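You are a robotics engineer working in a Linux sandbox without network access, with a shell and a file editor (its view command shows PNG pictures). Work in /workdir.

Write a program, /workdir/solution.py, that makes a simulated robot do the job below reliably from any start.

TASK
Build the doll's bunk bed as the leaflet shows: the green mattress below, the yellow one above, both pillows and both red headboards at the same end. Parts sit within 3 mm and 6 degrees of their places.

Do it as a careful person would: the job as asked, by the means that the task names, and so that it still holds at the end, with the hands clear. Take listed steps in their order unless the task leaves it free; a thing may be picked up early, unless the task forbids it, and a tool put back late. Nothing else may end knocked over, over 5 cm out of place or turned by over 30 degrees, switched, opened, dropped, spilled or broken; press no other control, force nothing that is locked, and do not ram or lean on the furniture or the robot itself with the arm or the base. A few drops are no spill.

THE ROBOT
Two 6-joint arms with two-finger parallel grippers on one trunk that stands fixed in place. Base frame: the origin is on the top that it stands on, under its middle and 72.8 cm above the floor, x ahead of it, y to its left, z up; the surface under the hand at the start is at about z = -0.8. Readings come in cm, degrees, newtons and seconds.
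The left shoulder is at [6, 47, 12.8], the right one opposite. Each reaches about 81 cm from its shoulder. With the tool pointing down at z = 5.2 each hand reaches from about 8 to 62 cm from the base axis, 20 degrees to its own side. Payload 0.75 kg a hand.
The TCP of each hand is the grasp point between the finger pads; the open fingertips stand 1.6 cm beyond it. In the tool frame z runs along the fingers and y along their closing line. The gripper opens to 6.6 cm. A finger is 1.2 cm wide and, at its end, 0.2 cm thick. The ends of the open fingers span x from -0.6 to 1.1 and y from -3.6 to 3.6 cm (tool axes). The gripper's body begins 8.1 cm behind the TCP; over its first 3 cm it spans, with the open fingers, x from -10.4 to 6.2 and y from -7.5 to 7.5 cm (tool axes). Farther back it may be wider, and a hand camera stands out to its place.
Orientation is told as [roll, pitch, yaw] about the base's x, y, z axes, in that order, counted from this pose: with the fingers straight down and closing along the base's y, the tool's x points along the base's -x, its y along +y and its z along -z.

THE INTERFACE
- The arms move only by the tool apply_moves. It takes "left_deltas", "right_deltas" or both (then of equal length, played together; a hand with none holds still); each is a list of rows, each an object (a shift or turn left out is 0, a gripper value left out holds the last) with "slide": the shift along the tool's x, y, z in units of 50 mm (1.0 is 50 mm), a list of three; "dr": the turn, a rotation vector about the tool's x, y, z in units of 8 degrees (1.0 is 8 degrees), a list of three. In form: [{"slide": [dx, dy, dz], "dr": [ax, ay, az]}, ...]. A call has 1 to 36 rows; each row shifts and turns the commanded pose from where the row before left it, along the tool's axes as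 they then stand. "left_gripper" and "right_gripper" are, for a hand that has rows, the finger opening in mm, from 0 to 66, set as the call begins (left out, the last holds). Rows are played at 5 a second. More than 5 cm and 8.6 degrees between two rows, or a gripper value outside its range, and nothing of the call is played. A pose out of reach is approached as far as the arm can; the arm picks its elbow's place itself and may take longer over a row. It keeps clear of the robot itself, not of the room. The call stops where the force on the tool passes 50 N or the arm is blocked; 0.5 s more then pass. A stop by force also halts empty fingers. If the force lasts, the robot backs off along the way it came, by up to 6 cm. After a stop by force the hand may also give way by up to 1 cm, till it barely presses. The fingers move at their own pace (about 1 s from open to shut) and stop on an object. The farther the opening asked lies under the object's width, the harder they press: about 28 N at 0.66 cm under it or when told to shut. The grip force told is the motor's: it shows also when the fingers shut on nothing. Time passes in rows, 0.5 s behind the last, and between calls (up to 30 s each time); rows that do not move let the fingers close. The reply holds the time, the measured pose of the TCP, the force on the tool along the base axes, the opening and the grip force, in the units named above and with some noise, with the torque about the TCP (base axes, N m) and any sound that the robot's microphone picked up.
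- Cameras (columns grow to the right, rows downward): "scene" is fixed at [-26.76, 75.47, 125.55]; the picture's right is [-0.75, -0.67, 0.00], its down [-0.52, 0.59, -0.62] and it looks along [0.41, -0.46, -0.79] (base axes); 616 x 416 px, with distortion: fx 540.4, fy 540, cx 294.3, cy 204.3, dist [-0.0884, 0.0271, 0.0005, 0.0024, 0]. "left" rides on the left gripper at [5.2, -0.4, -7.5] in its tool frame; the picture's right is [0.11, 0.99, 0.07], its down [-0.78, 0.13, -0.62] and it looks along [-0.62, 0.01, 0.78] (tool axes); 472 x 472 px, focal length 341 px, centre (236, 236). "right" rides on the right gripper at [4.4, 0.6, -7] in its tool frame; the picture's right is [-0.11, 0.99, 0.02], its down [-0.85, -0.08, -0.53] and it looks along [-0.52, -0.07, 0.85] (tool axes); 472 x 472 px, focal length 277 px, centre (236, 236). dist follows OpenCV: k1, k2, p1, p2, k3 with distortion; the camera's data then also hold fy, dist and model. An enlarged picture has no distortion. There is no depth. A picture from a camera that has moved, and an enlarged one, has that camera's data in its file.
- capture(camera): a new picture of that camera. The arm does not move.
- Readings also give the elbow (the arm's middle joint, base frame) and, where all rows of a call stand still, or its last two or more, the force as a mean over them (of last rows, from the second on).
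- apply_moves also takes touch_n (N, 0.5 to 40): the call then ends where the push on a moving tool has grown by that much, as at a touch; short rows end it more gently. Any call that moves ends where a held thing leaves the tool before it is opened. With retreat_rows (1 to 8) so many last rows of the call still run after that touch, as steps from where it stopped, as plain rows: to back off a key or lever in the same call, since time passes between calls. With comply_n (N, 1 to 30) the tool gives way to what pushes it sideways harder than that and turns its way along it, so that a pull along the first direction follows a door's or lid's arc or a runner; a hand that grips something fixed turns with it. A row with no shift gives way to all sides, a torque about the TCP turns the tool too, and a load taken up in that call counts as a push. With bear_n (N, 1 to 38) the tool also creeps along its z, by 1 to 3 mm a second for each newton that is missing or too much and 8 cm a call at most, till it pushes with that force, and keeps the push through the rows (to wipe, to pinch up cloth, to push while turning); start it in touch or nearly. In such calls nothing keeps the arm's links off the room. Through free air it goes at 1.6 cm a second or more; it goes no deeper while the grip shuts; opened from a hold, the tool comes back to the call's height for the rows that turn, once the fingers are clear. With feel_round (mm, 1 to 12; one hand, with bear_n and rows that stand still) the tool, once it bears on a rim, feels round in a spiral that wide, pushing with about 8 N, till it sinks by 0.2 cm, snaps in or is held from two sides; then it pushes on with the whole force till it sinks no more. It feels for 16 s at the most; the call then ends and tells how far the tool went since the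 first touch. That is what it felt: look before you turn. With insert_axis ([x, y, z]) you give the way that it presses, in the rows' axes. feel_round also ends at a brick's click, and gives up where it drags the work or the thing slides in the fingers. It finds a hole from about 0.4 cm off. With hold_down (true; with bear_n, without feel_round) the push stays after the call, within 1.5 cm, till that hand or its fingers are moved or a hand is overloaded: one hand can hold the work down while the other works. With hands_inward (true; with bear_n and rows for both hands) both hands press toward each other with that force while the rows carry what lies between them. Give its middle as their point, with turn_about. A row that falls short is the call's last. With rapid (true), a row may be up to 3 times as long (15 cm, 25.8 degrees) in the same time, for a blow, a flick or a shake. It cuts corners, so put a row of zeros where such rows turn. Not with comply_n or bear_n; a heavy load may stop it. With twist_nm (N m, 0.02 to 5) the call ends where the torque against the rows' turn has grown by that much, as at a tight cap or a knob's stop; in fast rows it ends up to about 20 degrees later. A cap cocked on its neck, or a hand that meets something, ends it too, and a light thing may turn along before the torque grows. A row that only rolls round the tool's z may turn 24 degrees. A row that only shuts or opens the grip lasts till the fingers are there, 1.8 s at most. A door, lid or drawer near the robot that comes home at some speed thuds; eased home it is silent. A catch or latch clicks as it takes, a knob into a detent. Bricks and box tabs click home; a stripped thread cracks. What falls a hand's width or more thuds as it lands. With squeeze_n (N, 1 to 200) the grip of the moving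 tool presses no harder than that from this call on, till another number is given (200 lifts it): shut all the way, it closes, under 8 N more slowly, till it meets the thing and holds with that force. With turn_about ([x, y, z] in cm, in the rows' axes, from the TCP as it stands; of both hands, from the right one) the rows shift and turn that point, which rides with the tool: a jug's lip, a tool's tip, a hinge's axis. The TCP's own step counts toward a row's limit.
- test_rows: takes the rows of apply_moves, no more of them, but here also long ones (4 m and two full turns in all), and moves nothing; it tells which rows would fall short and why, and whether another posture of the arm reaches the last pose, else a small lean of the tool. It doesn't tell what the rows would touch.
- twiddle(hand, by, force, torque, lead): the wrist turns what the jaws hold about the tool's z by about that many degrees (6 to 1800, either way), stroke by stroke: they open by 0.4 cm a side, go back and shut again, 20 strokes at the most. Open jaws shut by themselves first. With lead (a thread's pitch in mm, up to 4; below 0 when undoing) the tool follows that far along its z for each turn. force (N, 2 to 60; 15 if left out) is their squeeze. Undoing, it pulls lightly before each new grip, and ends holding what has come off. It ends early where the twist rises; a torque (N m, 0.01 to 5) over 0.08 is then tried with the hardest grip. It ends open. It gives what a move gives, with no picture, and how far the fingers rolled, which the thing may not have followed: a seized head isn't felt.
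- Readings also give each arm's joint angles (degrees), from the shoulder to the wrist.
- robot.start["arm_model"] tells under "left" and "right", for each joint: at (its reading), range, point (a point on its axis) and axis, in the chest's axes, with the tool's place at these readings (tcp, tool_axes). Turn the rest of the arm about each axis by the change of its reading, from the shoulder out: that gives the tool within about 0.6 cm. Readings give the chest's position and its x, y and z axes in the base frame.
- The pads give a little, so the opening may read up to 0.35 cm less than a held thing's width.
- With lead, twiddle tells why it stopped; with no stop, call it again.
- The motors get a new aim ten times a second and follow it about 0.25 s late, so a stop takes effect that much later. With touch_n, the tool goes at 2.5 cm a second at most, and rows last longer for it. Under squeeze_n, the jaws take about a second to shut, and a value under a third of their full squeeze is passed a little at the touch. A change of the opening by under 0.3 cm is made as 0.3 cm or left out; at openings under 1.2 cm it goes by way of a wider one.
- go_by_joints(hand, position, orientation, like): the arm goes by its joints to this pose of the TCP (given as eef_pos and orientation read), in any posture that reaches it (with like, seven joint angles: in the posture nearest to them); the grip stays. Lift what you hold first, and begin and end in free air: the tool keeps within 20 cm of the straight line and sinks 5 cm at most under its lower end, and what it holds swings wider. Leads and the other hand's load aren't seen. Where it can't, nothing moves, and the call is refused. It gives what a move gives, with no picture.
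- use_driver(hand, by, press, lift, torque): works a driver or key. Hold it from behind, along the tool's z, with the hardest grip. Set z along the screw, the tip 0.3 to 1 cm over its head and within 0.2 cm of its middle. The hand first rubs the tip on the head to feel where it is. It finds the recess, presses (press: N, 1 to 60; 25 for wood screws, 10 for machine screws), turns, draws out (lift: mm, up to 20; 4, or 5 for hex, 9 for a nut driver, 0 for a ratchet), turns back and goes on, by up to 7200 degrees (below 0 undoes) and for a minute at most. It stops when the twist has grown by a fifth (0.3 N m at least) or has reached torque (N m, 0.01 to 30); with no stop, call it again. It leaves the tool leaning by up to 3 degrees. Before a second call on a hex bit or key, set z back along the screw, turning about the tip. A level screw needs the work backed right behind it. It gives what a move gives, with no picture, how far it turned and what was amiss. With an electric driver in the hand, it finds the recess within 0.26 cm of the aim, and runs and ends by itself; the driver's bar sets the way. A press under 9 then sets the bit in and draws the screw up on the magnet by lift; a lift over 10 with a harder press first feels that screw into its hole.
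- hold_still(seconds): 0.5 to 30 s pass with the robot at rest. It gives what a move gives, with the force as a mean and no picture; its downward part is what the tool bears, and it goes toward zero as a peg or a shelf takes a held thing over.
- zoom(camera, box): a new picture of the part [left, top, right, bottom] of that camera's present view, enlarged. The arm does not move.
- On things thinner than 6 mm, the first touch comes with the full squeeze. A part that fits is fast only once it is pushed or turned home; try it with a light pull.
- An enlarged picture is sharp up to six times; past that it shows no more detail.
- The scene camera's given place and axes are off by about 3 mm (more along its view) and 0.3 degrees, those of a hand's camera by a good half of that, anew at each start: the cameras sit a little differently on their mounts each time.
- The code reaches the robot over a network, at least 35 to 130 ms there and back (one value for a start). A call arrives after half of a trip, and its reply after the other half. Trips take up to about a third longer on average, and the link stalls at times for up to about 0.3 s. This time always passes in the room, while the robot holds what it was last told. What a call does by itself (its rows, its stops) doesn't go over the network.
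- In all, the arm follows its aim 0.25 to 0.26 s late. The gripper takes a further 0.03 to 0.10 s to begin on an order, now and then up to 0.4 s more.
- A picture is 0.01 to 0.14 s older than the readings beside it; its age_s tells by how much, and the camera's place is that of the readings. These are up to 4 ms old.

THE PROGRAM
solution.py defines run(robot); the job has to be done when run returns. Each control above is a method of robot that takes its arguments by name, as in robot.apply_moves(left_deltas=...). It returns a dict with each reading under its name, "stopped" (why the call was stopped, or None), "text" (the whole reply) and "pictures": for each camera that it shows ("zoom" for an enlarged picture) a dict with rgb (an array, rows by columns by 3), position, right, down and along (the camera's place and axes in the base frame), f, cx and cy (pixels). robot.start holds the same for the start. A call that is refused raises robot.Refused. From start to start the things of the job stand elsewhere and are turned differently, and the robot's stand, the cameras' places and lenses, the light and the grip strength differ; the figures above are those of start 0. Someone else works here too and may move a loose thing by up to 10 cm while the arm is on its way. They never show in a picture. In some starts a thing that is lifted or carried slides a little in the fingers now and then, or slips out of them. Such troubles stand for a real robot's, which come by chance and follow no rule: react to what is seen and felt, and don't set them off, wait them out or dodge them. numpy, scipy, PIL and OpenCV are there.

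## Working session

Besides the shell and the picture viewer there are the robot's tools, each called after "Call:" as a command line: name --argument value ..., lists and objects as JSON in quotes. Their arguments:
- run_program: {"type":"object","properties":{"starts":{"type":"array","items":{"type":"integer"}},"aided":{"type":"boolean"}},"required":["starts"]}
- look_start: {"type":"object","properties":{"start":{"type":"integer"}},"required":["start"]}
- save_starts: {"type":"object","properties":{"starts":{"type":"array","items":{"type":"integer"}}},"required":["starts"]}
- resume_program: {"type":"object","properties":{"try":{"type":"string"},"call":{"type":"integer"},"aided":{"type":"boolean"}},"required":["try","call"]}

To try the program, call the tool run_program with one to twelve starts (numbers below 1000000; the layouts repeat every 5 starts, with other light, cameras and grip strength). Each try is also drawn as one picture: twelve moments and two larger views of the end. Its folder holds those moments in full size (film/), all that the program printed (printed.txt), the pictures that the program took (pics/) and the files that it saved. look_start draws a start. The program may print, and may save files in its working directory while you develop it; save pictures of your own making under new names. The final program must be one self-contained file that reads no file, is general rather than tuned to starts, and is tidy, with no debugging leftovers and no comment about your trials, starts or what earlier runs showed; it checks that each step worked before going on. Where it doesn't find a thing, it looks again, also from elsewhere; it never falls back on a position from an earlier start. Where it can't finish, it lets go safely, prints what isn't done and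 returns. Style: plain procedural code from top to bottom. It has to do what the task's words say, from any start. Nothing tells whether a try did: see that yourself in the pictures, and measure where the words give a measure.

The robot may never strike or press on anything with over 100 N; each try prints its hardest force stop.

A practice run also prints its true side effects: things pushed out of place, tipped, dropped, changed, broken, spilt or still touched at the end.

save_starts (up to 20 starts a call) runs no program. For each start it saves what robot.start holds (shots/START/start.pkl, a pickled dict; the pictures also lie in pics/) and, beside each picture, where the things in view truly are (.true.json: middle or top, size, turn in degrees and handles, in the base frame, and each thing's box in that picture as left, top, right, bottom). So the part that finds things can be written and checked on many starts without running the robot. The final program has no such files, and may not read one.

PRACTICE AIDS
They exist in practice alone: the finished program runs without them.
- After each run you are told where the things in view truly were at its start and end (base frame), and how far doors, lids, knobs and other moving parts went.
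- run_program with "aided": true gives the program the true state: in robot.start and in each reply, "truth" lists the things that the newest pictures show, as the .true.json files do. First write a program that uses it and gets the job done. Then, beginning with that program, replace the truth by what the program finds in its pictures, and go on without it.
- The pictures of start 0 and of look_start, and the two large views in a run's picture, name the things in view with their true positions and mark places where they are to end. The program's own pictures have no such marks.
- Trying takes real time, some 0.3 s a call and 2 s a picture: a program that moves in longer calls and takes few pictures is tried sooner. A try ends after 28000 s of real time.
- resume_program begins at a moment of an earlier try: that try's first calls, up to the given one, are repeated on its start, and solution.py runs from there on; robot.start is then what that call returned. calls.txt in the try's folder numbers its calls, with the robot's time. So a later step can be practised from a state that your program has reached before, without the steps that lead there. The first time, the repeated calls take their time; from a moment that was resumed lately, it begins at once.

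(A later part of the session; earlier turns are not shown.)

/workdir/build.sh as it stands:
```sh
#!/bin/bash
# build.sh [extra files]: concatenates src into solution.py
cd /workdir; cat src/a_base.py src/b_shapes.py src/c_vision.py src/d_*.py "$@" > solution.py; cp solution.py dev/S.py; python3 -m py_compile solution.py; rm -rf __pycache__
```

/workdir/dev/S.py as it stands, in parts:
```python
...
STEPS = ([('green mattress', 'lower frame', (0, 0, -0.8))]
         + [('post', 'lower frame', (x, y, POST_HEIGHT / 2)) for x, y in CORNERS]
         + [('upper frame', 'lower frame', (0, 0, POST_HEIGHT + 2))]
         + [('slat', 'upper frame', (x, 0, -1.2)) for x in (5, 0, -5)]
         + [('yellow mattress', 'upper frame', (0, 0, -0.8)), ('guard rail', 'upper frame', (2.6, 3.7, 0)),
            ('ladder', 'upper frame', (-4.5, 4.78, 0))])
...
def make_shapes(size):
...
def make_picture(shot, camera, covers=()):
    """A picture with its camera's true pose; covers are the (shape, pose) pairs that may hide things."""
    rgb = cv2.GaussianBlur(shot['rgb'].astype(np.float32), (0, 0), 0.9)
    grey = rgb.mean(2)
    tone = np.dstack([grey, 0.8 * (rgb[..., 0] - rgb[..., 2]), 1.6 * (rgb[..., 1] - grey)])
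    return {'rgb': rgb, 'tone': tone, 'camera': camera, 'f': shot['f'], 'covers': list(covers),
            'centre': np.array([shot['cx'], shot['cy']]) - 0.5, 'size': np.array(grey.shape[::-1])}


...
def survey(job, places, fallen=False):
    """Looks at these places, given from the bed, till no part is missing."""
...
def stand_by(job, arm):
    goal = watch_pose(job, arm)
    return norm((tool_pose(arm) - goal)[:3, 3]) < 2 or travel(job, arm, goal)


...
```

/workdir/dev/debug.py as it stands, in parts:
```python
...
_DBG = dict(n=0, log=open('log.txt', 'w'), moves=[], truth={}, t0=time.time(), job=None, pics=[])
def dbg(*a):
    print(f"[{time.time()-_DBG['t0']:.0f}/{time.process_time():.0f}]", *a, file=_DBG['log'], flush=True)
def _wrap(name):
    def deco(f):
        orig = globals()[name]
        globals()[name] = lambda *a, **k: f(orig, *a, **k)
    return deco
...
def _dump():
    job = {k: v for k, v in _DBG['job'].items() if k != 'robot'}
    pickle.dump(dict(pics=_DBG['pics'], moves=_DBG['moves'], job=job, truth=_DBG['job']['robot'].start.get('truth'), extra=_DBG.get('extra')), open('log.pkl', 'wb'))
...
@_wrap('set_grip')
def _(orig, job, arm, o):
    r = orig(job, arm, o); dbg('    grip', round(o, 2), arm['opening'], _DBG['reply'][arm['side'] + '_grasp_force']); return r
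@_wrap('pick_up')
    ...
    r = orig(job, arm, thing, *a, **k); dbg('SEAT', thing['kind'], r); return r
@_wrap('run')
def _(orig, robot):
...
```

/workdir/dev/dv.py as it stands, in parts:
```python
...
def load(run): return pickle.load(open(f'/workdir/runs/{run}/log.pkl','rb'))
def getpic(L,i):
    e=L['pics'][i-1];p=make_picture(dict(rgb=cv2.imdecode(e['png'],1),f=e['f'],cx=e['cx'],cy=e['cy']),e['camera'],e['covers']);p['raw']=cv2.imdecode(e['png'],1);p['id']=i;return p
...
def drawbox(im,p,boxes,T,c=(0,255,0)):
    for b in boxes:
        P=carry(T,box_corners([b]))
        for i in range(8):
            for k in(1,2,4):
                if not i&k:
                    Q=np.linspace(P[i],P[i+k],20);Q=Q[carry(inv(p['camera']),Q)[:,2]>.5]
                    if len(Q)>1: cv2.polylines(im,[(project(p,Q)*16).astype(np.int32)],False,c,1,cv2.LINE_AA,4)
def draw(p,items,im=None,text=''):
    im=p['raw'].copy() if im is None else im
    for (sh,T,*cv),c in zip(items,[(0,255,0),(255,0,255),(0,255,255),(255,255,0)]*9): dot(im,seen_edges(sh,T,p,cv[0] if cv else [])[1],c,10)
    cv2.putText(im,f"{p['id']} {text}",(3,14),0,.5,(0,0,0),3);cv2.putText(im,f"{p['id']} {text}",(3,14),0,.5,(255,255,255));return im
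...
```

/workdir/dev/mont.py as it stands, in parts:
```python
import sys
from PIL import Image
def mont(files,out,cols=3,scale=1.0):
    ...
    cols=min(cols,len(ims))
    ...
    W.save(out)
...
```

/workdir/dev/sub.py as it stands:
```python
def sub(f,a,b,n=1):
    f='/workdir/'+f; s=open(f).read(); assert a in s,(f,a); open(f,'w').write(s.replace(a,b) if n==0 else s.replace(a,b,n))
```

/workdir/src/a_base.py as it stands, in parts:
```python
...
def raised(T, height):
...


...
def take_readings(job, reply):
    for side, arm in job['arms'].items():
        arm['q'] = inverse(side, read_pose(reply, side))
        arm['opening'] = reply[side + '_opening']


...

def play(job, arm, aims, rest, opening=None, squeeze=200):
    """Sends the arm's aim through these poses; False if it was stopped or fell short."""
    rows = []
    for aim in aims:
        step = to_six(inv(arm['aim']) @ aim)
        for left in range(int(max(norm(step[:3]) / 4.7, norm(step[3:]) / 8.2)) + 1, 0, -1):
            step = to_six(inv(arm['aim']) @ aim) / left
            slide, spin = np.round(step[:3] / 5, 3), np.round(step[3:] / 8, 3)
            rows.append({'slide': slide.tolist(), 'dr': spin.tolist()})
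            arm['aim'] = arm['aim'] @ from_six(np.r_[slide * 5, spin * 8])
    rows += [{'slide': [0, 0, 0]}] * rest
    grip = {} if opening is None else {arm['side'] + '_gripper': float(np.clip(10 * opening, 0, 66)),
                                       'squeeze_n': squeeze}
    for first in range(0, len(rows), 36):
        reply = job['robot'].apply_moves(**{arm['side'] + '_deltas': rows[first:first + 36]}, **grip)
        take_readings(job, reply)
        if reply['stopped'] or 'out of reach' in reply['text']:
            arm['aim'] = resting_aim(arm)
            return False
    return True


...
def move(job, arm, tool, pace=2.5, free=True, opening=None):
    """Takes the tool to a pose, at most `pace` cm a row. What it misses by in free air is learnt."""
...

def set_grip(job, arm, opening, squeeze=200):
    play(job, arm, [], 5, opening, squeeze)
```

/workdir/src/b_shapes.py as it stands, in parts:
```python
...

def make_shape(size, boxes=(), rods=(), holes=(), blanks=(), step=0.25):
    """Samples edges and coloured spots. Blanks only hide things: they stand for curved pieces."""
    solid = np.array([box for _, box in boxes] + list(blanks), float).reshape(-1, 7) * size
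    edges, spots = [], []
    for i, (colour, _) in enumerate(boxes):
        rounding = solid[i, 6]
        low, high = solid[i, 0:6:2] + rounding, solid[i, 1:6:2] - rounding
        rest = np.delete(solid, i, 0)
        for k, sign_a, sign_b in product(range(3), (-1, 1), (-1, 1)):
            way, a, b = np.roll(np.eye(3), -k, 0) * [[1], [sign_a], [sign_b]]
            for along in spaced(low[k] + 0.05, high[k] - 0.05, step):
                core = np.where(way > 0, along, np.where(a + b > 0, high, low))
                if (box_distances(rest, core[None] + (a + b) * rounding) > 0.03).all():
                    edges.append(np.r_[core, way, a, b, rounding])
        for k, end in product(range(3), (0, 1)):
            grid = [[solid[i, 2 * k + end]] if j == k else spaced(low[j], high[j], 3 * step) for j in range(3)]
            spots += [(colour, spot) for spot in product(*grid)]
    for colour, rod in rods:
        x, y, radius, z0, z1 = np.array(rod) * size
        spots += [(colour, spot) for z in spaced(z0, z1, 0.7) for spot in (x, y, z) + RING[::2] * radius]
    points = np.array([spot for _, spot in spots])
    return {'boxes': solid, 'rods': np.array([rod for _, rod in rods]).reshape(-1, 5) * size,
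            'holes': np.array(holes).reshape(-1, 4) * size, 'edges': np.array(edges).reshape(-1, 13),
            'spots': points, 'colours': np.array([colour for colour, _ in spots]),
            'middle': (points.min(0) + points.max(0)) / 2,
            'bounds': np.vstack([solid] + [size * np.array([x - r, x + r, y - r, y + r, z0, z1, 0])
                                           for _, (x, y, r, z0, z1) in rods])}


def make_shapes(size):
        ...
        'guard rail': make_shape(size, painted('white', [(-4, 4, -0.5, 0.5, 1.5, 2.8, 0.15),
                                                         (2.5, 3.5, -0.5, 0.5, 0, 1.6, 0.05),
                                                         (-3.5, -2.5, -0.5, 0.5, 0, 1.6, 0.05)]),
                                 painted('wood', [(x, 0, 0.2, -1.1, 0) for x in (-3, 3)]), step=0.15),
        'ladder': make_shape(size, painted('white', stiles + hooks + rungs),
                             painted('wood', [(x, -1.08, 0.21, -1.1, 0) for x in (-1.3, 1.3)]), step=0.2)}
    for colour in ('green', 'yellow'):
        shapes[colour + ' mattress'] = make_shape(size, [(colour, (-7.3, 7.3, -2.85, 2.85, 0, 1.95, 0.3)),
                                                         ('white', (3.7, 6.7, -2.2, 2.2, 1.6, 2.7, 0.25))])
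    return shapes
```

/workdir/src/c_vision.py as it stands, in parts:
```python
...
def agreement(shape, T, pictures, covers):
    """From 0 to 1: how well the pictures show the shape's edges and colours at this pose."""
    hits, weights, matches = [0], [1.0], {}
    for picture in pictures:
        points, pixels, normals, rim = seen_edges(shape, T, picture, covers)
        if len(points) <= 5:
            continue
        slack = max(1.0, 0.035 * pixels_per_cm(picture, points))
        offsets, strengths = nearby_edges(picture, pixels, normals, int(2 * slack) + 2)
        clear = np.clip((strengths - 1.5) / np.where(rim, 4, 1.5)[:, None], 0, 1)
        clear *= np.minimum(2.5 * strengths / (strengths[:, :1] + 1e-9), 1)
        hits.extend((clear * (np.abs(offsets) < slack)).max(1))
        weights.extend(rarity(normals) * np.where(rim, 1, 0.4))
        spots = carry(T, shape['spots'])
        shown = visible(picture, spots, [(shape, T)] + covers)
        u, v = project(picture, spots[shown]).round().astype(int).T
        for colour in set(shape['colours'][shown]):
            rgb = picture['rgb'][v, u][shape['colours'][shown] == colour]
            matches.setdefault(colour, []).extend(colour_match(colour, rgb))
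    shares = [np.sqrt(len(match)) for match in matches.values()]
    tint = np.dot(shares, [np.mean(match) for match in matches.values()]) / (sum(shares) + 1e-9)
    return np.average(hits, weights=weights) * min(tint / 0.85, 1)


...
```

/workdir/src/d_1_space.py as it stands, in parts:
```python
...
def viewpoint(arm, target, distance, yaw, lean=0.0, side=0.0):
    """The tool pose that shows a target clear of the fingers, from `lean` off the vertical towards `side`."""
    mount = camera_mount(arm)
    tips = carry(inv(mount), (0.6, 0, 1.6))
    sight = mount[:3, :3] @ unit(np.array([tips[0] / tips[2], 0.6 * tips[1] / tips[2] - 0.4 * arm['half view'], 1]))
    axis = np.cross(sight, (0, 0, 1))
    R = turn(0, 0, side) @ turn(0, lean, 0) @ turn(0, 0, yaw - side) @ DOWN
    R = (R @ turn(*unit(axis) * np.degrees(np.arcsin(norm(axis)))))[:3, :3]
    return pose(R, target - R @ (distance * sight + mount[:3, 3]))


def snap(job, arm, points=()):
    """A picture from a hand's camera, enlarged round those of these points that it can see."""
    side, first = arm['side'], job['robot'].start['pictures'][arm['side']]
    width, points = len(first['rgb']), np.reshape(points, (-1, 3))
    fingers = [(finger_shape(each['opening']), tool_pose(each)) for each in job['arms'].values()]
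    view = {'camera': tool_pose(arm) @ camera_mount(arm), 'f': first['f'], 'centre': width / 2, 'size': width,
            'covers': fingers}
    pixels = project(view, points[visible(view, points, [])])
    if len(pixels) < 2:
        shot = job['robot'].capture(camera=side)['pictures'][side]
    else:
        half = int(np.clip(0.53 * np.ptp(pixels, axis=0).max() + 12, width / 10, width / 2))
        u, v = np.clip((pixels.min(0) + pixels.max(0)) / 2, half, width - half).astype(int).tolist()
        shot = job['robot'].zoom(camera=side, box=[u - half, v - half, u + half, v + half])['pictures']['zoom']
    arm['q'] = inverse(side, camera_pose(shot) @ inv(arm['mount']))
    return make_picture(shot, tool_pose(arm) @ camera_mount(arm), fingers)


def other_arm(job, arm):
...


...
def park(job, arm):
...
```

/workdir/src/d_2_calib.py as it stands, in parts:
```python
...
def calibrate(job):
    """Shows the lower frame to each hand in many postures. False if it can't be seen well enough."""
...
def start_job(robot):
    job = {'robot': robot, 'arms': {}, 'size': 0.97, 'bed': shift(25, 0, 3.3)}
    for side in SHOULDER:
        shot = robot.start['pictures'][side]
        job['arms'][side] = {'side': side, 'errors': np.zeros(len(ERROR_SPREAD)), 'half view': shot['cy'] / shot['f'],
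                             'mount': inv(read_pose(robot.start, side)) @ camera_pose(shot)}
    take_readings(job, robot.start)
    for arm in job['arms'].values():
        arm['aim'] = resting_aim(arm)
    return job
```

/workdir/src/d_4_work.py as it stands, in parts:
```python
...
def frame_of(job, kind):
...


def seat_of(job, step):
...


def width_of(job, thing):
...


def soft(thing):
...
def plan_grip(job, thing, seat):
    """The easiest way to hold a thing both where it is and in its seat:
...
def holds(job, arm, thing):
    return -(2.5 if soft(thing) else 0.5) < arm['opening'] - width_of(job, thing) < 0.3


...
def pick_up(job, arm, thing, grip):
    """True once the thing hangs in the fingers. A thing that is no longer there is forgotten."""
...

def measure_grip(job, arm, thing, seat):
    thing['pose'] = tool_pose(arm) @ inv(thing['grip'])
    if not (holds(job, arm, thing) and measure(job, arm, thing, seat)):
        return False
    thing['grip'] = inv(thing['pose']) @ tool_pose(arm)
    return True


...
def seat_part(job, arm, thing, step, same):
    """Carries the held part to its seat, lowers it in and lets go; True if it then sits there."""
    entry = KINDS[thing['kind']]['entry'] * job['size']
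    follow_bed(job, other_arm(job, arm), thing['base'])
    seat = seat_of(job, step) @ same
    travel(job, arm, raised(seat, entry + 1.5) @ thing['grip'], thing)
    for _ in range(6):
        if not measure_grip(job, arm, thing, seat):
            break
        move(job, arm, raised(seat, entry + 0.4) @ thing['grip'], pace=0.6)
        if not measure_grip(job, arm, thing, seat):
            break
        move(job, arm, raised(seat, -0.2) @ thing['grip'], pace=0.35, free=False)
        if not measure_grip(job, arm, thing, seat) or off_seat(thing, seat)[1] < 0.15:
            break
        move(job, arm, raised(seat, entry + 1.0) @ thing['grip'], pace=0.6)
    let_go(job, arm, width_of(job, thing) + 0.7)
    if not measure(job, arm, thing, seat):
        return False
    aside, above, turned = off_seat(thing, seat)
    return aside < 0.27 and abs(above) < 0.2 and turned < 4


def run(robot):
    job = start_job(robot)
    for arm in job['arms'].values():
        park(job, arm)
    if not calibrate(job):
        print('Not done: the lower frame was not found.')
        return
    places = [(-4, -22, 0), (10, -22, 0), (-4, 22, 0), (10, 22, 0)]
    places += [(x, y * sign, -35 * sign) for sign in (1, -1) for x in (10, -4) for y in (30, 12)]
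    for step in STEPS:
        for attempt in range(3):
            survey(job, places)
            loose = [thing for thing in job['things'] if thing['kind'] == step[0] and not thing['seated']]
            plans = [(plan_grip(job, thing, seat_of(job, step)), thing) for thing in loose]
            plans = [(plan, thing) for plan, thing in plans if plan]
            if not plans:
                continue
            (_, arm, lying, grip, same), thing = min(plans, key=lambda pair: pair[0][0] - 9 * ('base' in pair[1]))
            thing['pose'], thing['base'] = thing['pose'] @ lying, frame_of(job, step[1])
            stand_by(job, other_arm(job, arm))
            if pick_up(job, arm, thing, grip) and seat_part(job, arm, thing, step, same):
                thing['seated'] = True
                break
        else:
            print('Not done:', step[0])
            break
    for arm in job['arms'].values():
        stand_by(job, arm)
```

Call:
run_program --starts '[1,2]' --aided true

```text
start 1: the program crashed; ended at 182 s after 77 calls; force stops 0; side effects: none; picture: runs/012_start1/film.png
truly, at the start (base frame, cm): bed post middle [42.7, 25.9, 5.2], turned -1.0 degrees; bed post middle [42.4, 22.1, 5.2], turned 104.0 degrees; bed post middle [42.1, 18.2, 5.2], turned -67.0 degrees; bed post middle [41.8, 14.4, 5.2], turned -43.0 degrees; upper bunk frame middle [33.8, 21.0, 2.5], turned 84.0 degrees; bed slat middle [19.5, -16.7, 1.3], turned -95.0 degrees; bed slat middle [19.1, -21.5, 1.3], turned 85.0 degrees; bed slat middle [18.7, -26.3, 1.3], turned 85.0 degrees; green mattress middle [22.1, 21.8, 1.5], turned -95.0 degrees; yellow mattress middle [21.5, -34.8, 1.5], turned -5.0 degrees; guard rail middle [32.7, -21.2, 2.5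], turned 85.0 degrees; bunk ladder middle [32.7, -33.3, 7.4], turned -95.0 degrees; lower bunk frame middle [24.1, -1.1, 3.1], turned -95.0 degrees; blue work board middle [31.4, -1.7, 0.8], turned -95.0 degrees; leaflet middle [61.0, 34.6, 12.6], turned -95.0 degrees
truly, at the end (base frame, cm): bed post middle [42.7, 25.9, 5.2], turned -1.0 degrees; bed post middle [42.4, 22.1, 5.2], turned 104.0 degrees; bed post middle [42.1, 18.2, 5.2], turned -67.0 degrees; bed post middle [41.8, 14.4, 5.2], turned -43.0 degrees; upper bunk frame middle [33.8, 21.0, 2.5], turned 84.0 degrees; bed slat middle [19.5, -16.7, 1.3], turned -95.0 degrees; bed slat middle [19.1, -21.5, 1.3], turned 85.0 degrees; bed slat middle [18.7, -26.3, 1.3], turned 85.0 degrees; green mattress middle [22.1, 21.8, 1.5], turned -95.0 degrees; yellow mattress middle [21.5, -34.8, 1.5], turned -5.0 degrees; guard rail middle [32.7, -21.2, 2.5], turned 85.0 degrees; bunk ladder middle [32.7, -33.3, 7.4], turned -95.0 degrees; lower bunk frame middle [24.1, -1.1, 3.1], turned -95.0 degrees; blue work board middle [31.4, -1.7, 0.8], turned -95.0 degrees; grey work board middle [8.9, 0.1, -18.7], turned -95.0 degrees; leaflet middle [61.0, 34.6, 12.6], turned -95.0 degrees
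Traceback (most recent call last):
  File "solution.py", line 1108, in <lambda>
    globals()[name] = lambda *a, **k: f(orig, *a, **k)
                                      ~^^^^^^^^^^^^^^^
  File "solution.py", line 1169, in _
    try: return orig(robot)
                ~~~~^^^^^^^
  File "solution.py", line 1089, in run
    if pick_up(job, arm, thing, grip) and seat_part(job, arm, thing, step, same):
       ~~~~~~~^^^^^^^^^^^^^^^^^^^^^^^
  File "solution.py", line 1108, in <lambda>
    globals()[name] = lambda *a, **k: f(orig, *a, **k)
                                      ~^^^^^^^^^^^^^^^
  File "solution.py", line 1163, in _
    r = orig(job, arm, thing, *a, **k); dbg('PICK', thing['kind'], r, arm['opening']); return r
  File "solution.py", line 984, in pick_up
    set_grip(job, arm, 0, 5 if soft(thing) else 200)
    ~~~~~~~~^^^^^^^^^^^^^^^^^^^^^^^^^^^^^^^^^^^^^^^^
  File "solution.py", line 1108, in <lambda>
    globals()[name] = lambda *a, **k: f(orig, *a, **k)
                                      ~^^^^^^^^^^^^^^^
TypeError: _() takes 4 positional arguments but 5 were given

start 2: the program crashed; ended at 227 s after 101 calls; force stops 0; side effects: none; picture: runs/012_start2/film.png
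truly, at the start (base frame, cm): bed post middle [41.7, 30.2, 5.5], turned -162.0 degrees; bed post middle [41.7, 26.3, 5.5], turned 8.0 degrees; bed post middle [41.7, 22.4, 5.5], turned 38.0 degrees; bed post middle [41.7, 18.5, 5.5], turned -100.0 degrees; upper bunk frame middle [33.2, 25.0, 2.8], turned 82.0 degrees; bed slat middle [21.5, -14.9, 1.5], turned 90.0 degrees; bed slat middle [21.5, -19.8, 1.5], turned 139.0 degrees; bed slat middle [21.5, -24.7, 1.5], turned -90.0 degrees; green mattress middle [21.1, 24.4, 1.7], turned -90.0 degrees; yellow mattress middle [24.9, -33.0, 1.7], turned 0.0 degrees; guard rail middle [35.3, -18.3, 2.8], turned 91.0 degrees; bunk ladder middle [36.1, -30.6, 7.7], turned -90.0 degrees; lower bunk frame middle [25.0, 1.3, 3.4], turned -90.0 degrees; blue work board middle [32.3, 1.3, 1.0], turned -90.0 degrees; leaflet middle [59.1, 39.8, 12.8], turned -90.0 degrees
truly, at the end (base frame, cm): bed post middle [41.7, 30.2, 5.5], turned -162.0 degrees; bed post middle [41.7, 26.3, 5.5], turned 8.0 degrees; bed post middle [41.7, 22.4, 5.5], turned 38.0 degrees; bed post middle [41.7, 18.5, 5.5], turned -100.0 degrees; upper bunk frame middle [33.2, 25.0, 2.8], turned 82.0 degrees; bed slat middle [21.5, -14.9, 1.5], turned 90.0 degrees; bed slat middle [21.5, -19.8, 1.5], turned 139.0 degrees; bed slat middle [21.5, -24.7, 1.5], turned -90.0 degrees; green mattress middle [21.1, 24.4, 1.7], turned -90.0 degrees; yellow mattress middle [24.9, -33.0, 1.7], turned 0.0 degrees; guard rail middle [35.3, -18.3, 2.8], turned 91.0 degrees; bunk ladder middle [36.1, -30.6, 7.7], turned -90.0 degrees; lower bunk frame middle [25.0, 1.3, 3.4], turned -90.0 degrees; blue work board middle [32.3, 1.3, 1.0], turned -90.0 degrees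; grey work board middle [9.8, 1.3, -18.4], turned -90.0 degrees; leaflet middle [59.1, 39.8, 12.8], turned -90.0 degrees
Traceback (most recent call last):
  File "solution.py", line 1108, in <lambda>
    globals()[name] = lambda *a, **k: f(orig, *a, **k)
                                      ~^^^^^^^^^^^^^^^
  File "solution.py", line 1169, in _
    try: return orig(robot)
                ~~~~^^^^^^^
  File "solution.py", line 1089, in run
    if pick_up(job, arm, thing, grip) and seat_part(job, arm, thing, step, same):
       ~~~~~~~^^^^^^^^^^^^^^^^^^^^^^^
  File "solution.py", line 1108, in <lambda>
    globals()[name] = lambda *a, **k: f(orig, *a, **k)
                                      ~^^^^^^^^^^^^^^^
  File "solution.py", line 1163, in _
    r = orig(job, arm, thing, *a, **k); dbg('PICK', thing['kind'], r, arm['opening']); return r
  File "solution.py", line 984, in pick_up
    set_grip(job, arm, 0, 5 if soft(thing) else 200)
    ~~~~~~~~^^^^^^^^^^^^^^^^^^^^^^^^^^^^^^^^^^^^^^^^
  File "solution.py", line 1108, in <lambda>
    globals()[name] = lambda *a, **k: f(orig, *a, **k)
                                      ~^^^^^^^^^^^^^^^
TypeError: _() takes 4 positional arguments but 5 were given
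```

```bash
cd /workdir && python3 - <<'E'
import sys; sys.path.insert(0,'dev')
from sub import sub
sub('dev/debug.py',"def _(orig, job, arm, o):\n    r = orig(job, arm, o);","def _(orig, job, arm, o, *a):\n    r = orig(job, arm, o, *a);")
sub('src/d_1_space.py',"""    side, first = arm['side'], job['robot'].start['pictures'][arm['side']]
    width, points = len(first['rgb']), np.reshape(points, (-1, 3))
""","""    side, width, points = arm['side'], arm['pixels'], np.reshape(points, (-1, 3))
""")
sub('src/d_1_space.py',"'f': first['f']","'f': arm['f']")
sub('src/d_1_space.py',"0.4 * arm['half view']","0.2 * arm['pixels'] / arm['f']")
sub('src/d_2_calib.py',"""'half view': shot['cy'] / shot['f'],
                             'mount'""","""'f': shot['f'],
                             'pixels': len(shot['rgb']), 'mount'""")
s=open('src/d_4_work.py').read()
s=s[:s.index('def run(robot):')]+'''def do_step(job, step):
    places = [(-4, -22, 0), (10, -22, 0), (-4, 22, 0), (10, 22, 0)]
    places += [(x, y * sign, -35 * sign) for sign in (1, -1) for x in (10, -4) for y in (30, 12)]
    for attempt in range(3):
        survey(job, places)
        loose = [thing for thing in job['things'] if thing['kind'] == step[0] and not thing['seated']]
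        plans = [(plan_grip(job, thing, seat_of(job, step)), thing) for thing in loose]
        plans = [(plan, thing) for plan, thing in plans if plan]
        if not plans:
            continue
        (_, arm, lying, grip, same), thing = min(plans, key=lambda pair: pair[0][0] - 9 * ('base' in pair[1]))
        thing['pose'], thing['base'] = thing['pose'] @ lying, frame_of(job, step[1])
        stand_by(job, other_arm(job, arm))
        if pick_up(job, arm, thing, grip) and seat_part(job, arm, thing, step, same):
            thing['seated'] = step
            return True
    return False


def run(robot):
    job = start_job(robot)
    if not calibrate(job):
        print('Not done: the lower frame was not found.')
        return
    for step in STEPS:
        if not any(thing['seated'] == step for thing in job['things']) and not do_step(job, step):
            print('Not done:', step[0])
            break
    for arm in job['arms'].values():
        stand_by(job, arm)
'''
open('src/d_4_work.py','w').write(s)
sub('src/d_2_calib.py',"""    for arm in job['arms'].values():
        sign = np.sign""","""    for arm in job['arms'].values():
        park(job, arm)
    for arm in job['arms'].values():
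        sign = np.sign""")
s=open('dev/debug.py').read()
s=s[:s.index("@_wrap('run')")]+'''class _Count:
    def __init__(self, r): self._r = r; self.n = 0
    def __getattr__(self, k):
        v = getattr(self._r, k)
        if k in ('start', 'Refused'): return v
        def f(*a, **kw):
            self.n += 1; r = v(*a, **kw)
            if r.get('truth'): _DBG.setdefault('extra', []).append((self.n, _DBG['n'] + 1, k, r['truth']))
            return r
        return f
@_wrap('do_step')
def _(orig, job, step, *a, **k):
    n = job['robot'].n; dbg('STEP', step, 'call', n)
    pickle.dump((n, {k: v for k, v in job.items() if k != 'robot'}), open(f'state{n}.pkl', 'wb'))
    if globals().get('STOP_AT') is not None and STEPS.index(step) >= STOP_AT: return False
    return orig(job, step, *a, **k)
@_wrap('start_job')
def _(orig, robot):
    if robot.start['t'] < 5: return orig(robot)
    import base64, zlib
    robot.n, job = pickle.loads(zlib.decompress(base64.b64decode(RESUME))); job['robot'] = robot; job['resumed'] = True
    job['shapes'] = make_shapes(job['size']); _DBG['job'] = job
    return job
@_wrap('calibrate')
def _(orig, job): return job.get('resumed') or orig(job)
@_wrap('run')
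def _(orig, robot):
    try: return orig(_Count(robot))
    except Exception:
        import traceback; dbg(traceback.format_exc()); print('CRASH', traceback.format_exc()[-600:])
    finally: _dump()
'''
open('dev/debug.py','w').write(s)
E
cat > dev/res.sh <<'E'
#!/bin/bash
# res.sh RUN CALL [STOP_AT]: builds a debug program that resumes from that state
cd /workdir; python3 -c "
import base64,zlib
print('RESUME =',repr(base64.b64encode(zlib.compress(open('runs/$1/state$2.pkl','rb').read()))))
print('STOP_AT = ${3:-None}')" > /tmp/resume.py; ./build.sh dev/debug.py /tmp/resume.py
E
chmod +x dev/res.sh
./build.sh dev/debug.py
```

```text
(no output)
```

Call:
run_program --starts '[1,2]' --aided true

```text
start 1: the program ran to its end; ended at 276 s after 124 calls; force stops 0; side effects: none; picture: runs/013_start1/film.png
truly, at the start (base frame, cm): bed post middle [42.7, 25.9, 5.2], turned -1.0 degrees; bed post middle [42.4, 22.1, 5.2], turned 104.0 degrees; bed post middle [42.1, 18.2, 5.2], turned -67.0 degrees; bed post middle [41.8, 14.4, 5.2], turned -43.0 degrees; upper bunk frame middle [33.8, 21.0, 2.5], turned 84.0 degrees; bed slat middle [19.5, -16.7, 1.3], turned -95.0 degrees; bed slat middle [19.1, -21.5, 1.3], turned 85.0 degrees; bed slat middle [18.7, -26.3, 1.3], turned 85.0 degrees; green mattress middle [22.1, 21.8, 1.5], turned -95.0 degrees; yellow mattress middle [21.5, -34.8, 1.5], turned -5.0 degrees; guard rail middle [32.7, -21.2, 2.5], turned 85.0 degrees; bunk ladder middle [32.7, -33.3, 7.4], turned -95.0 degrees; lower bunk frame middle [24.1, -1.1, 3.1], turned -95.0 degrees; blue work board middle [31.4, -1.7, 0.8], turned -95.0 degrees; leaflet middle [61.0, 34.6, 12.6], turned -95.0 degrees
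truly, at the end (base frame, cm): bed post middle [42.7, 25.9, 5.2], turned -1.0 degrees; bed post middle [42.4, 22.1, 5.2], turned 104.0 degrees; bed post middle [42.1, 18.2, 5.2], turned -67.0 degrees; bed post middle [41.8, 14.4, 5.2], turned -43.0 degrees; upper bunk frame middle [33.8, 21.0, 2.5], turned 84.0 degrees; bed slat middle [19.5, -16.7, 1.3], turned -95.0 degrees; bed slat middle [19.1, -21.5, 1.3], turned 85.0 degrees; bed slat middle [18.7, -26.3, 1.3], turned 85.0 degrees; green mattress middle [24.0, -1.2, 3.8], turned -95.0 degrees; yellow mattress middle [21.5, -34.8, 1.5], turned -5.0 degrees; guard rail middle [32.7, -21.2, 2.5], turned 85.0 degrees; bunk ladder middle [32.7, -33.3, 7.4], turned -95.0 degrees; lower bunk frame middle [24.1, -1.1, 3.1], turned -95.0 degrees; blue work board middle [31.4, -1.7, 0.8], turned -95.0 degrees
Not done: green mattress

start 2: the program ran to its end; ended at 328 s after 148 calls; force stops 0; side effects: none; picture: runs/013_start2/film.png
truly, at the start (base frame, cm): bed post middle [41.7, 30.2, 5.5], turned -162.0 degrees; bed post middle [41.7, 26.3, 5.5], turned 8.0 degrees; bed post middle [41.7, 22.4, 5.5], turned 38.0 degrees; bed post middle [41.7, 18.5, 5.5], turned -100.0 degrees; upper bunk frame middle [33.2, 25.0, 2.8], turned 82.0 degrees; bed slat middle [21.5, -14.9, 1.5], turned 90.0 degrees; bed slat middle [21.5, -19.8, 1.5], turned 139.0 degrees; bed slat middle [21.5, -24.7, 1.5], turned -90.0 degrees; green mattress middle [21.1, 24.4, 1.7], turned -90.0 degrees; yellow mattress middle [24.9, -33.0, 1.7], turned 0.0 degrees; guard rail middle [35.3, -18.3, 2.8], turned 91.0 degrees; bunk ladder middle [36.1, -30.6, 7.7], turned -90.0 degrees; lower bunk frame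 middle [25.0, 1.3, 3.4], turned -90.0 degrees; blue work board middle [32.3, 1.3, 1.0], turned -90.0 degrees; leaflet middle [59.1, 39.8, 12.8], turned -90.0 degrees
truly, at the end (base frame, cm): bed post middle [41.7, 30.2, 5.5], turned -162.0 degrees; bed post middle [41.7, 26.3, 5.5], turned 8.0 degrees; bed post middle [41.7, 22.4, 5.5], turned 38.0 degrees; bed post middle [41.7, 18.5, 5.5], turned -100.0 degrees; upper bunk frame middle [33.2, 25.0, 2.8], turned 82.0 degrees; bed slat middle [21.5, -14.9, 1.5], turned 90.0 degrees; bed slat middle [21.5, -19.8, 1.5], turned 139.0 degrees; bed slat middle [21.5, -24.7, 1.5], turned -90.0 degrees; green mattress middle [24.9, 1.2, 4.1], turned -90.0 degrees; yellow mattress middle [24.9, -33.0, 1.7], turned 0.0 degrees; guard rail middle [35.3, -18.3, 2.8], turned 91.0 degrees; bunk ladder middle [36.1, -30.6, 7.7], turned -90.0 degrees; lower bunk frame middle [25.0, 1.3, 3.4], turned -90.0 degrees; blue work board middle [32.3, 1.3, 1.0], turned -90.0 degrees
Not done: green mattress
```

```bash
cd /workdir && sed -n '/plan green/,$p' runs/013_start1/log.txt | cut -c1-220 | head -70
```

```text
[141/37] plan green mattress (0.58, 'left', 'lean', -5) [-56. -78. 120.  -1.  44.  46.]
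[143/37]     move l [22.2 22.5 30.2] miss [ 0.1  -0.11 -0.05] [-0.    0.21 -0.08] F [4.3, -5.2, 4.3] t 178.5
[145/37]     move l [22.2 22.5  6.1] miss [-0.03 -0.01 -0.05] [-0.05 -0.2  -0.21] F [0.3, -1.0, 3.2] t 181.6
[146/37]   look True #40:0.95 [-0.    0.03 -0.02  0.65  0.01  0.16]
[146/38]     move l [22.2 22.4  4.6] miss [0.03 0.08 0.11] [ 0.19 -0.06 -0.02] F [0.9, -0.4, 3.2] t 183.1
[147/38]     move l [22.2 22.2  2.6] miss [-0.07  0.04 -0.08] [-0.09 -0.04 -0.22] F [0.9, -0.5, 3.6] t 185.3
[149/38]     grip 0 5.03 3.6
[151/38]     move l [22.1 22.2  6. ] miss [ 0.05 -0.01  0.05] [-0.14  0.32 -0.03] F [0.1, -0.6, -6.2] t 190.5
[151/38] PICK green mattress True 5.03
[152/38]   bed True #41:0.92 [ 0.04 -0.02  0.    0.   -0.01 -0.05]
[153/38]     move l [22.2 22.2  8.7] miss [-0.02  0.07  0.06] [ 0.02  0.22 -0.07] F [-0.1, -0.3, -5.6] t 192.3
[156/38]     move l [24.2 -0.7  8.7] miss [0.02 0.08 0.22] [-0.03 -0.14  0.3 ] F [-3.0, 9.9, -1.4] t 196.3
[157/38]     move l [24.2 -0.7  7.2] miss [-0.04 -0.07  0.01] [-0.11 -0.06  0.23] F [0.8, -1.4, 2.1] t 197.9
[158/38]   meas False #42:0.00,0.34 #43:0.80,0.34 d [-0.  0. -0. -0. -0. -0.] off [-0.08  0.03  2.28 -0.07  0.1   0.23] reg [ 0.06  0.04 -0.03] [-0.02  0.    0.02]
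[159/38]     grip 6.18 6.14 0.1
[160/38]     move l [24.  -0.5 10.6] miss [-0.04 -0.06 -0.09] [ 0.15 -0.16  0.03] F [-0.2, -0.1, -4.2] t 202.1
[161/38]     grip 6.6 6.59 0.1
[162/38]   meas False #44:0.93,0.24 #45:0.66,0.24 d [-0.  0. -0. -0. -0. -0.] off [-0.08  0.03  2.28 -0.07  0.1   0.23] reg [ 0.    0.04 -0.05] [-0.03  0.02  0.02]
[162/38] SEAT green mattress False
[162/38] plan green mattress (0.5, 'left', 'lean', -5) [-69. -47.  62.   0.  71.  31.]
[163/38]     move l [24.2 -0.5 10.8] miss [-0.03 -0.08  0.02] [ 0.1   0.09 -0.14] F [0.7, -2.7, -2.3] t 205.6
[163/38]   look False #46:0.46 [-0.  0. -0. -0. -0. -0.]
[164/38]     grip 8.19 6.59 0.0
[165/38]     move l [24.2 -0.3 14.3] miss [ 0.04 -0.01 -0.1 ] [ 0.28 -0.1   0.19] F [0.3, 0.3, -4.9] t 209.5
[166/38]     grip 6.6 6.59 0.0
[166/38] PICK green mattress False 6.59
[167/38]     move l [23.7  1.1 28.2] miss [ 0.06  0.14 -0.04] [-0.15  0.08 -0.24] F [-3.8, 11.7, -7.2] t 213.7
[169/38]     move l [16.4 20.3 28.2] miss [ 0.06 -0.04 -0.1 ] [ 0.19 -0.09  0.27] F [1.8, -3.8, 4.3] t 218.7
[170/38]     move r [ 15.8 -22.3  30.4] miss [-0.02 -0.11  0.1 ] [ 0.26 -0.1  -0.16] F [-1.4, -3.7, -6.6] t 220.1
[172/38]     move r [ 17.5 -23.2  30.4] miss [-0.05 -0.09  0.06] [-0.2   0.02 -0.12] F [-3.2, -5.5, -5.9] t 224.1
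[174/39]     move r [ 31.5 -23.2  30.4] miss [ 0.05 -0.03  0.1 ] [-0.03  0.3  -0.07] F [-6.5, -5.2, -7.4] t 226.9
[177/39]     move r [ 15.9 -22.4  30.4] miss [ 0.09 -0.03 -0.08] [ 0.13  0.04 -0.09] F [2.4, 2.2, 4.0] t 231.5
[178/39]     move r [ 15.9 -22.4  28.1] miss [-0.06 -0.05 -0.14] [-0.12  0.04  0.01] F [2.2, 4.4, 5.0] t 232.9
[178/39]     move l [16.4 20.3 30.3] miss [ 0.13 -0.07 -0.16] [ 0.13 -0.06  0.26] F [-0.4, 3.4, -4.8] t 234.3
[180/39]     move l [17.6 21.2 30.3] miss [-0.07 -0.13  0.08] [-0.15 -0.13 -0.18] F [-2.1, 4.3, -5.9] t 238.5
[182/39]     move l [31.6 21.2 30.3] miss [-0.06  0.08  0.03] [-0.   -0.15  0.  ] F [-4.9, 3.9, -5.2] t 241.2
[184/40]     move l [31.1 27.3 30.2] miss [-0.07  0.07 -0.09] [ 0.08  0.22 -0.04] F [5.0, -4.1, 3.1] t 244.4
[187/40]     move l [37.  15.1 30. ] miss [-0.02 -0.07  0.01] [ 0.09 -0.   -0.01] F [-9.6, 7.5, -8.1] t 247.6
[189/41] spot green mattress #53:0.70,0.63,0.71,0.36,0.70 -> [23.6 -2.1  0.2  0.2 -0.4 85.4]
[189/41] plan green mattress (2.2, 'right', 'lean', 0) [ 70. -46.  70.  -4.  66. -10.]
[191/41]     move l [16.4 20.3 30. ] miss [ 0.13 -0.09  0.02] [0.04 0.   0.05] F [2.5, -3.1, 3.2] t 253.2
[192/41]     move l [16.4 20.3 28.2] miss [-0.04 -0.01  0.05] [ 0.03  0.09 -0.04] F [1.5, -3.7, 3.8] t 254.5
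[194/41]     move r [23.4 -2.4 28. ] miss [0.09 0.03 0.09] [-0.   -0.14  0.09] F [-4.4, -14.9, -8.8] t 259.6
[196/41]     move r [23.6 -1.9  6.3] miss [-0.14  0.19  0.3 ] [-0.05 -0.03  0.03] F [0.7, 2.6, 2.9] t 262.9
[197/41]   look False #54:0.18 [ 0.  0.  0.  0. -0.  0.]
[198/41]     grip 8.19 6.59 0.0
[199/41]     move r [23.5 -1.8 10.1] miss [-0.09 -0.13 -0.38] [-0.16  0.12  0.15] F [-0.9, -0.2, -4.8] t 266.8
[200/41]     grip 6.6 6.59 0.1
[200/41] PICK green mattress False 6.59
[201/41]     move r [23.2 -2.4 28.1] miss [-0.04 -0.16 -0.14] [0.09 0.12 0.35] F [-5.5, -14.2, -9.9] t 271.4
[204/41]     move r [ 15.9 -22.4  28.1] miss [ 0.02  0.04 -0.01] [-0.02  0.08 -0.32] F [0.6, 6.0, 4.3] t 276.4
```

```bash
cd /workdir && python3 dev/dv.py 013_start1 3 1 41 42 43 44 45 53
```

```text
(no output)
```

View /workdir/pics/m.png

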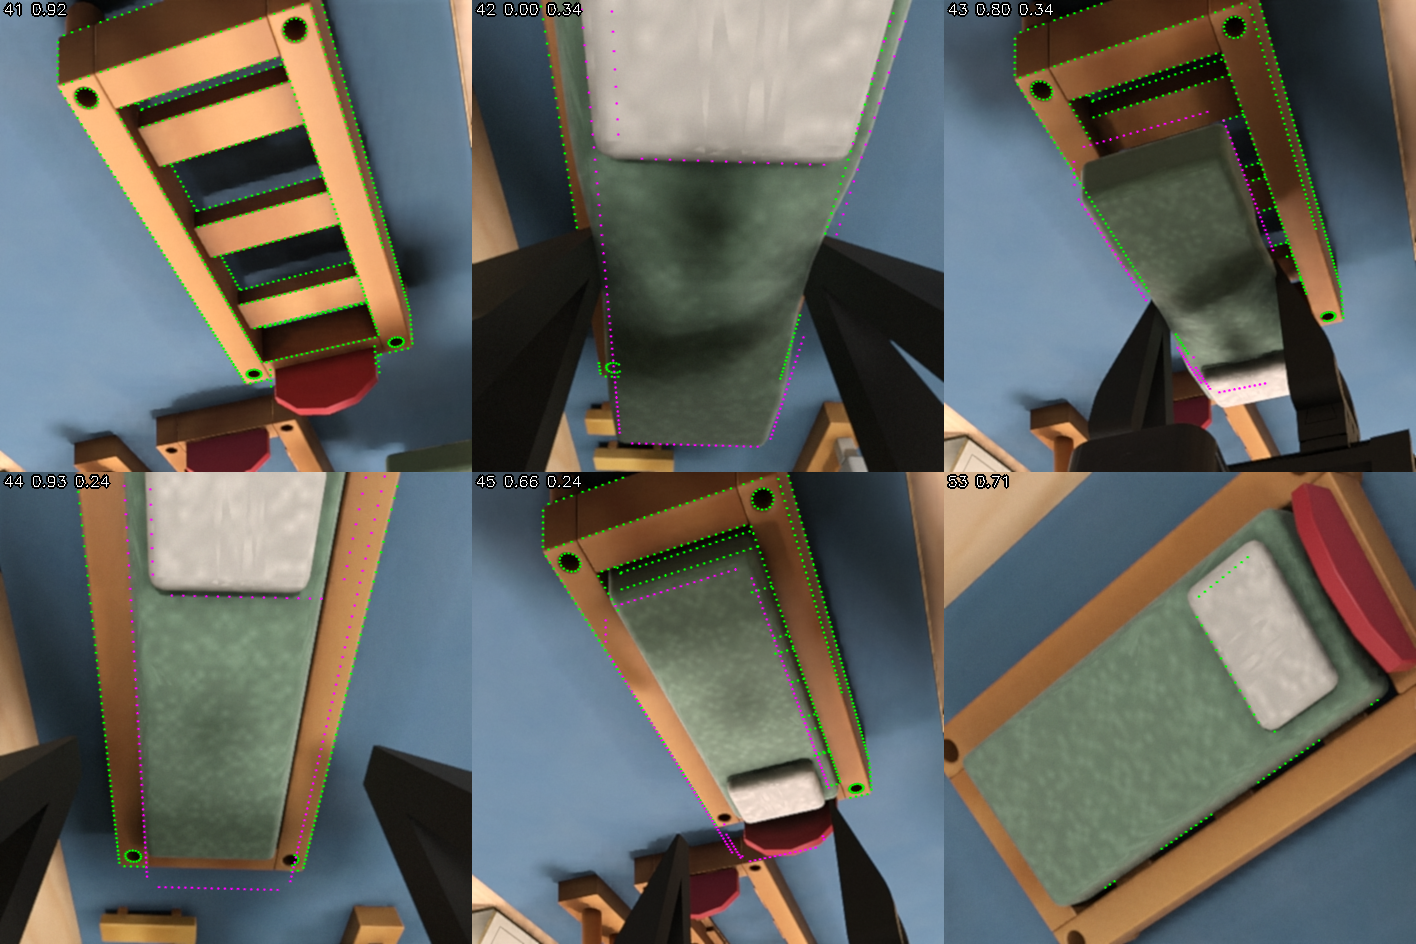

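```bash
cd /workdir && cat > dev/t1.py <<'E'
from dv import *
ims=[]
for run in ('013_start1','013_start2'):
    L=load(run)
    ids=[p['id'] for p in L['pics'] if any(len(f['ids'])==2 for f in p['fits'])][:2]
    for i in ids:
        p=getpic(L,i);f=L['pics'][i-1]['fits'][-1];p['camera']=f['camera']
        im=p['raw'].copy();drawbox(im,p,f['shape']['boxes'],f['guess']);ims.append(draw(p,[],im))
mont(ims,'/workdir/pics/m.png',2,1.4)
E
cd dev && python3 t1.py; sed -n '/plan green/,$p' ../runs/013_start2/log.txt | grep -v move| cut -c1-220 | head -40
```

```text
[190/54] plan green mattress (0.65, 'left', 'lean', -5) [-51. -84. 127.  -9.  43.  44.]
[196/54]   look True #50:0.95 [-0.05 -0.06  0.04  0.81  0.38  0.06]
[200/54]     grip 0 5.57 4.6
[203/54] PICK green mattress True 5.57
[204/54]   bed True #51:0.86 [-0.03  0.   -0.02  0.02 -0.    0.1 ]
[211/54]   meas False #52:0.00,0.53 #53:0.84,0.53 d [-0.  0.  0. -0.  0. -0.] off [-0.05  0.06  2.36 -0.01 -0.08  0.14] reg [ 0.07  0.   -0.11] [-0.01  0.    0.01]
[212/54]     grip 6.29 6.29 0.0
[214/54]     grip 6.6 6.58 0.0
[215/55]   meas False #54:0.92,0.22 #55:0.63,0.22 d [-0.  0.  0. -0.  0. -0.] off [-0.05  0.06  2.36 -0.01 -0.08  0.14] reg [ 0.07 -0.01 -0.07] [-0.02  0.01  0.01]
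[215/55] SEAT green mattress False
[215/55] plan green mattress (0.44, 'right', 'lean', -5) [ 69. -46.  60.   0.  70. -24.]
[223/55]   look False #56:0.42 [-0.  0.  0. -0.  0. -0.]
[224/55]     grip 8.21 6.61 0.0
[226/55]     grip 6.6 6.61 0.0
[226/55] PICK green mattress False 6.61
[248/58] spot green mattress #63:0.74,0.74,0.74,0.43,0.74 -> [24.2  0.5  0.5  0.5 -1.4 89.5]
[248/58] plan green mattress (1.94, 'right', 'lean', -5) [ 69. -46.  69.   0.  59. -24.]
[255/58]   look False #64:0.17 [ 0.  0.  0. -0.  0. -0.]
[256/58]     grip 8.21 6.61 0.2
[258/58]     grip 6.6 6.61 0.1
[258/58] PICK green mattress False 6.61
```

View /workdir/pics/m.png

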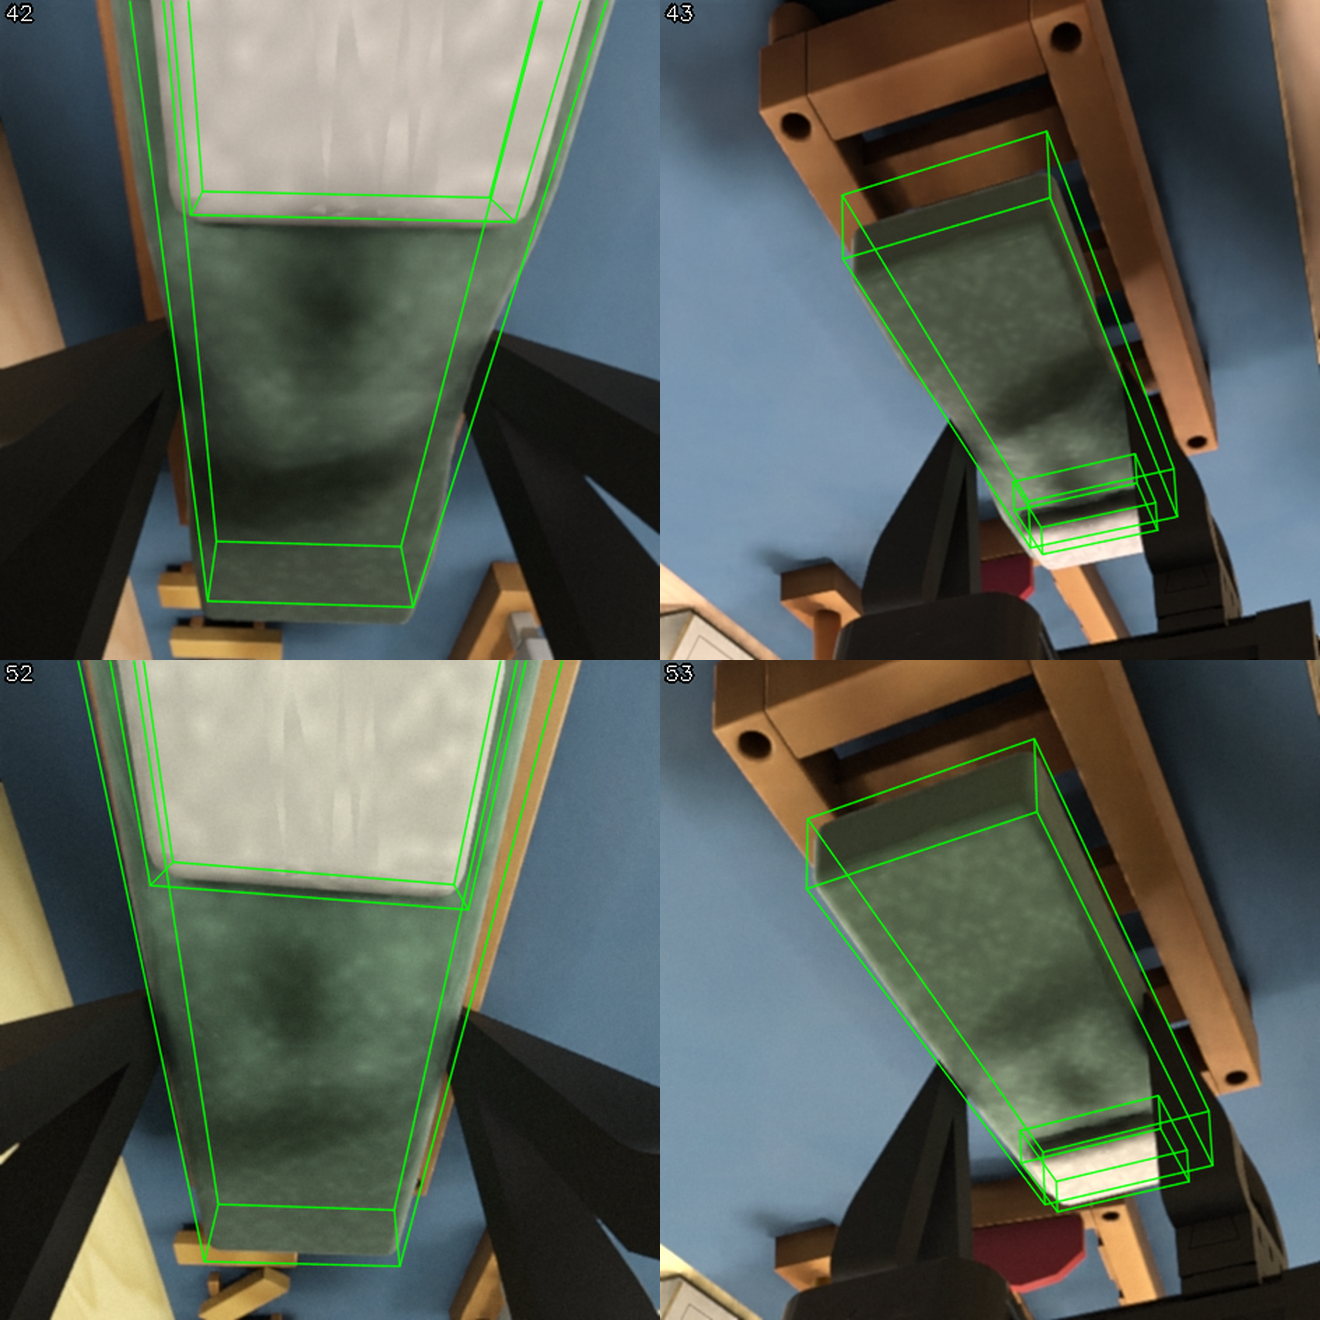

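```bash
cd /workdir && python3 - <<'E'
import sys; sys.path.insert(0,'dev')
from sub import sub
sub('src/a_base.py','def play(job, arm, aims, rest, opening=None, squeeze=200):','def play(job, arm, aims, rest, opening=None):')
sub('src/a_base.py',"{arm['side'] + '_gripper': float(np.clip(10 * opening, 0, 66)),\n                                       'squeeze_n': squeeze}","{arm['side'] + '_gripper': float(np.clip(10 * opening, 0, 66))}")
sub('src/a_base.py',"def set_grip(job, arm, opening, squeeze=200):\n    play(job, arm, [], 5, opening, squeeze)","def set_grip(job, arm, opening):\n    play(job, arm, [], 5, opening)")
sub('src/a_base.py',"arm['opening'] = reply[side + '_opening']","arm['opening'], arm['squeeze'] = reply[side + '_opening'], reply[side + '_grasp_force']")
sub('src/d_4_work.py',"return -(2.5 if soft(thing) else 0.5) < arm['opening'] - width_of(job, thing) < 0.3","return arm['squeeze'] > 0.8 and -0.6 < arm['opening'] - width_of(job, thing) < 0.3")
sub('src/d_4_work.py',"set_grip(job, arm, 0, 5 if soft(thing) else 200)","set_grip(job, arm, width_of(job, thing) - 0.45 if soft(thing) else 0)")
sub('src/b_shapes.py',"blanks=(), step=0.25):","blanks=(), step=0.25, slack=0.035):")
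sub('src/b_shapes.py',"'middle': (points.min(0) + points.max(0)) / 2,","'middle': (points.min(0) + points.max(0)) / 2, 'slack': slack,")
sub('src/b_shapes.py',"1.6, 2.7, 0.25))])","1.6, 2.7, 0.25))], slack=0.1)")
sub('src/c_vision.py',"0.035 * pixels_per_cm","shape['slack'] * pixels_per_cm")
sub('src/d_4_work.py',"""        if not measure_grip(job, arm, thing, seat):
            break
        move(job, arm, raised(seat, entry + 0.4) @ thing['grip'], pace=0.6)
        if not measure_grip(job, arm, thing, seat):
            break
""","""        measure_grip(job, arm, thing, seat)
        move(job, arm, raised(seat, entry + 0.4) @ thing['grip'], pace=0.6)
        measure_grip(job, arm, thing, seat)
""")
E
./build.sh dev/debug.py
```

```text
(no output)
```

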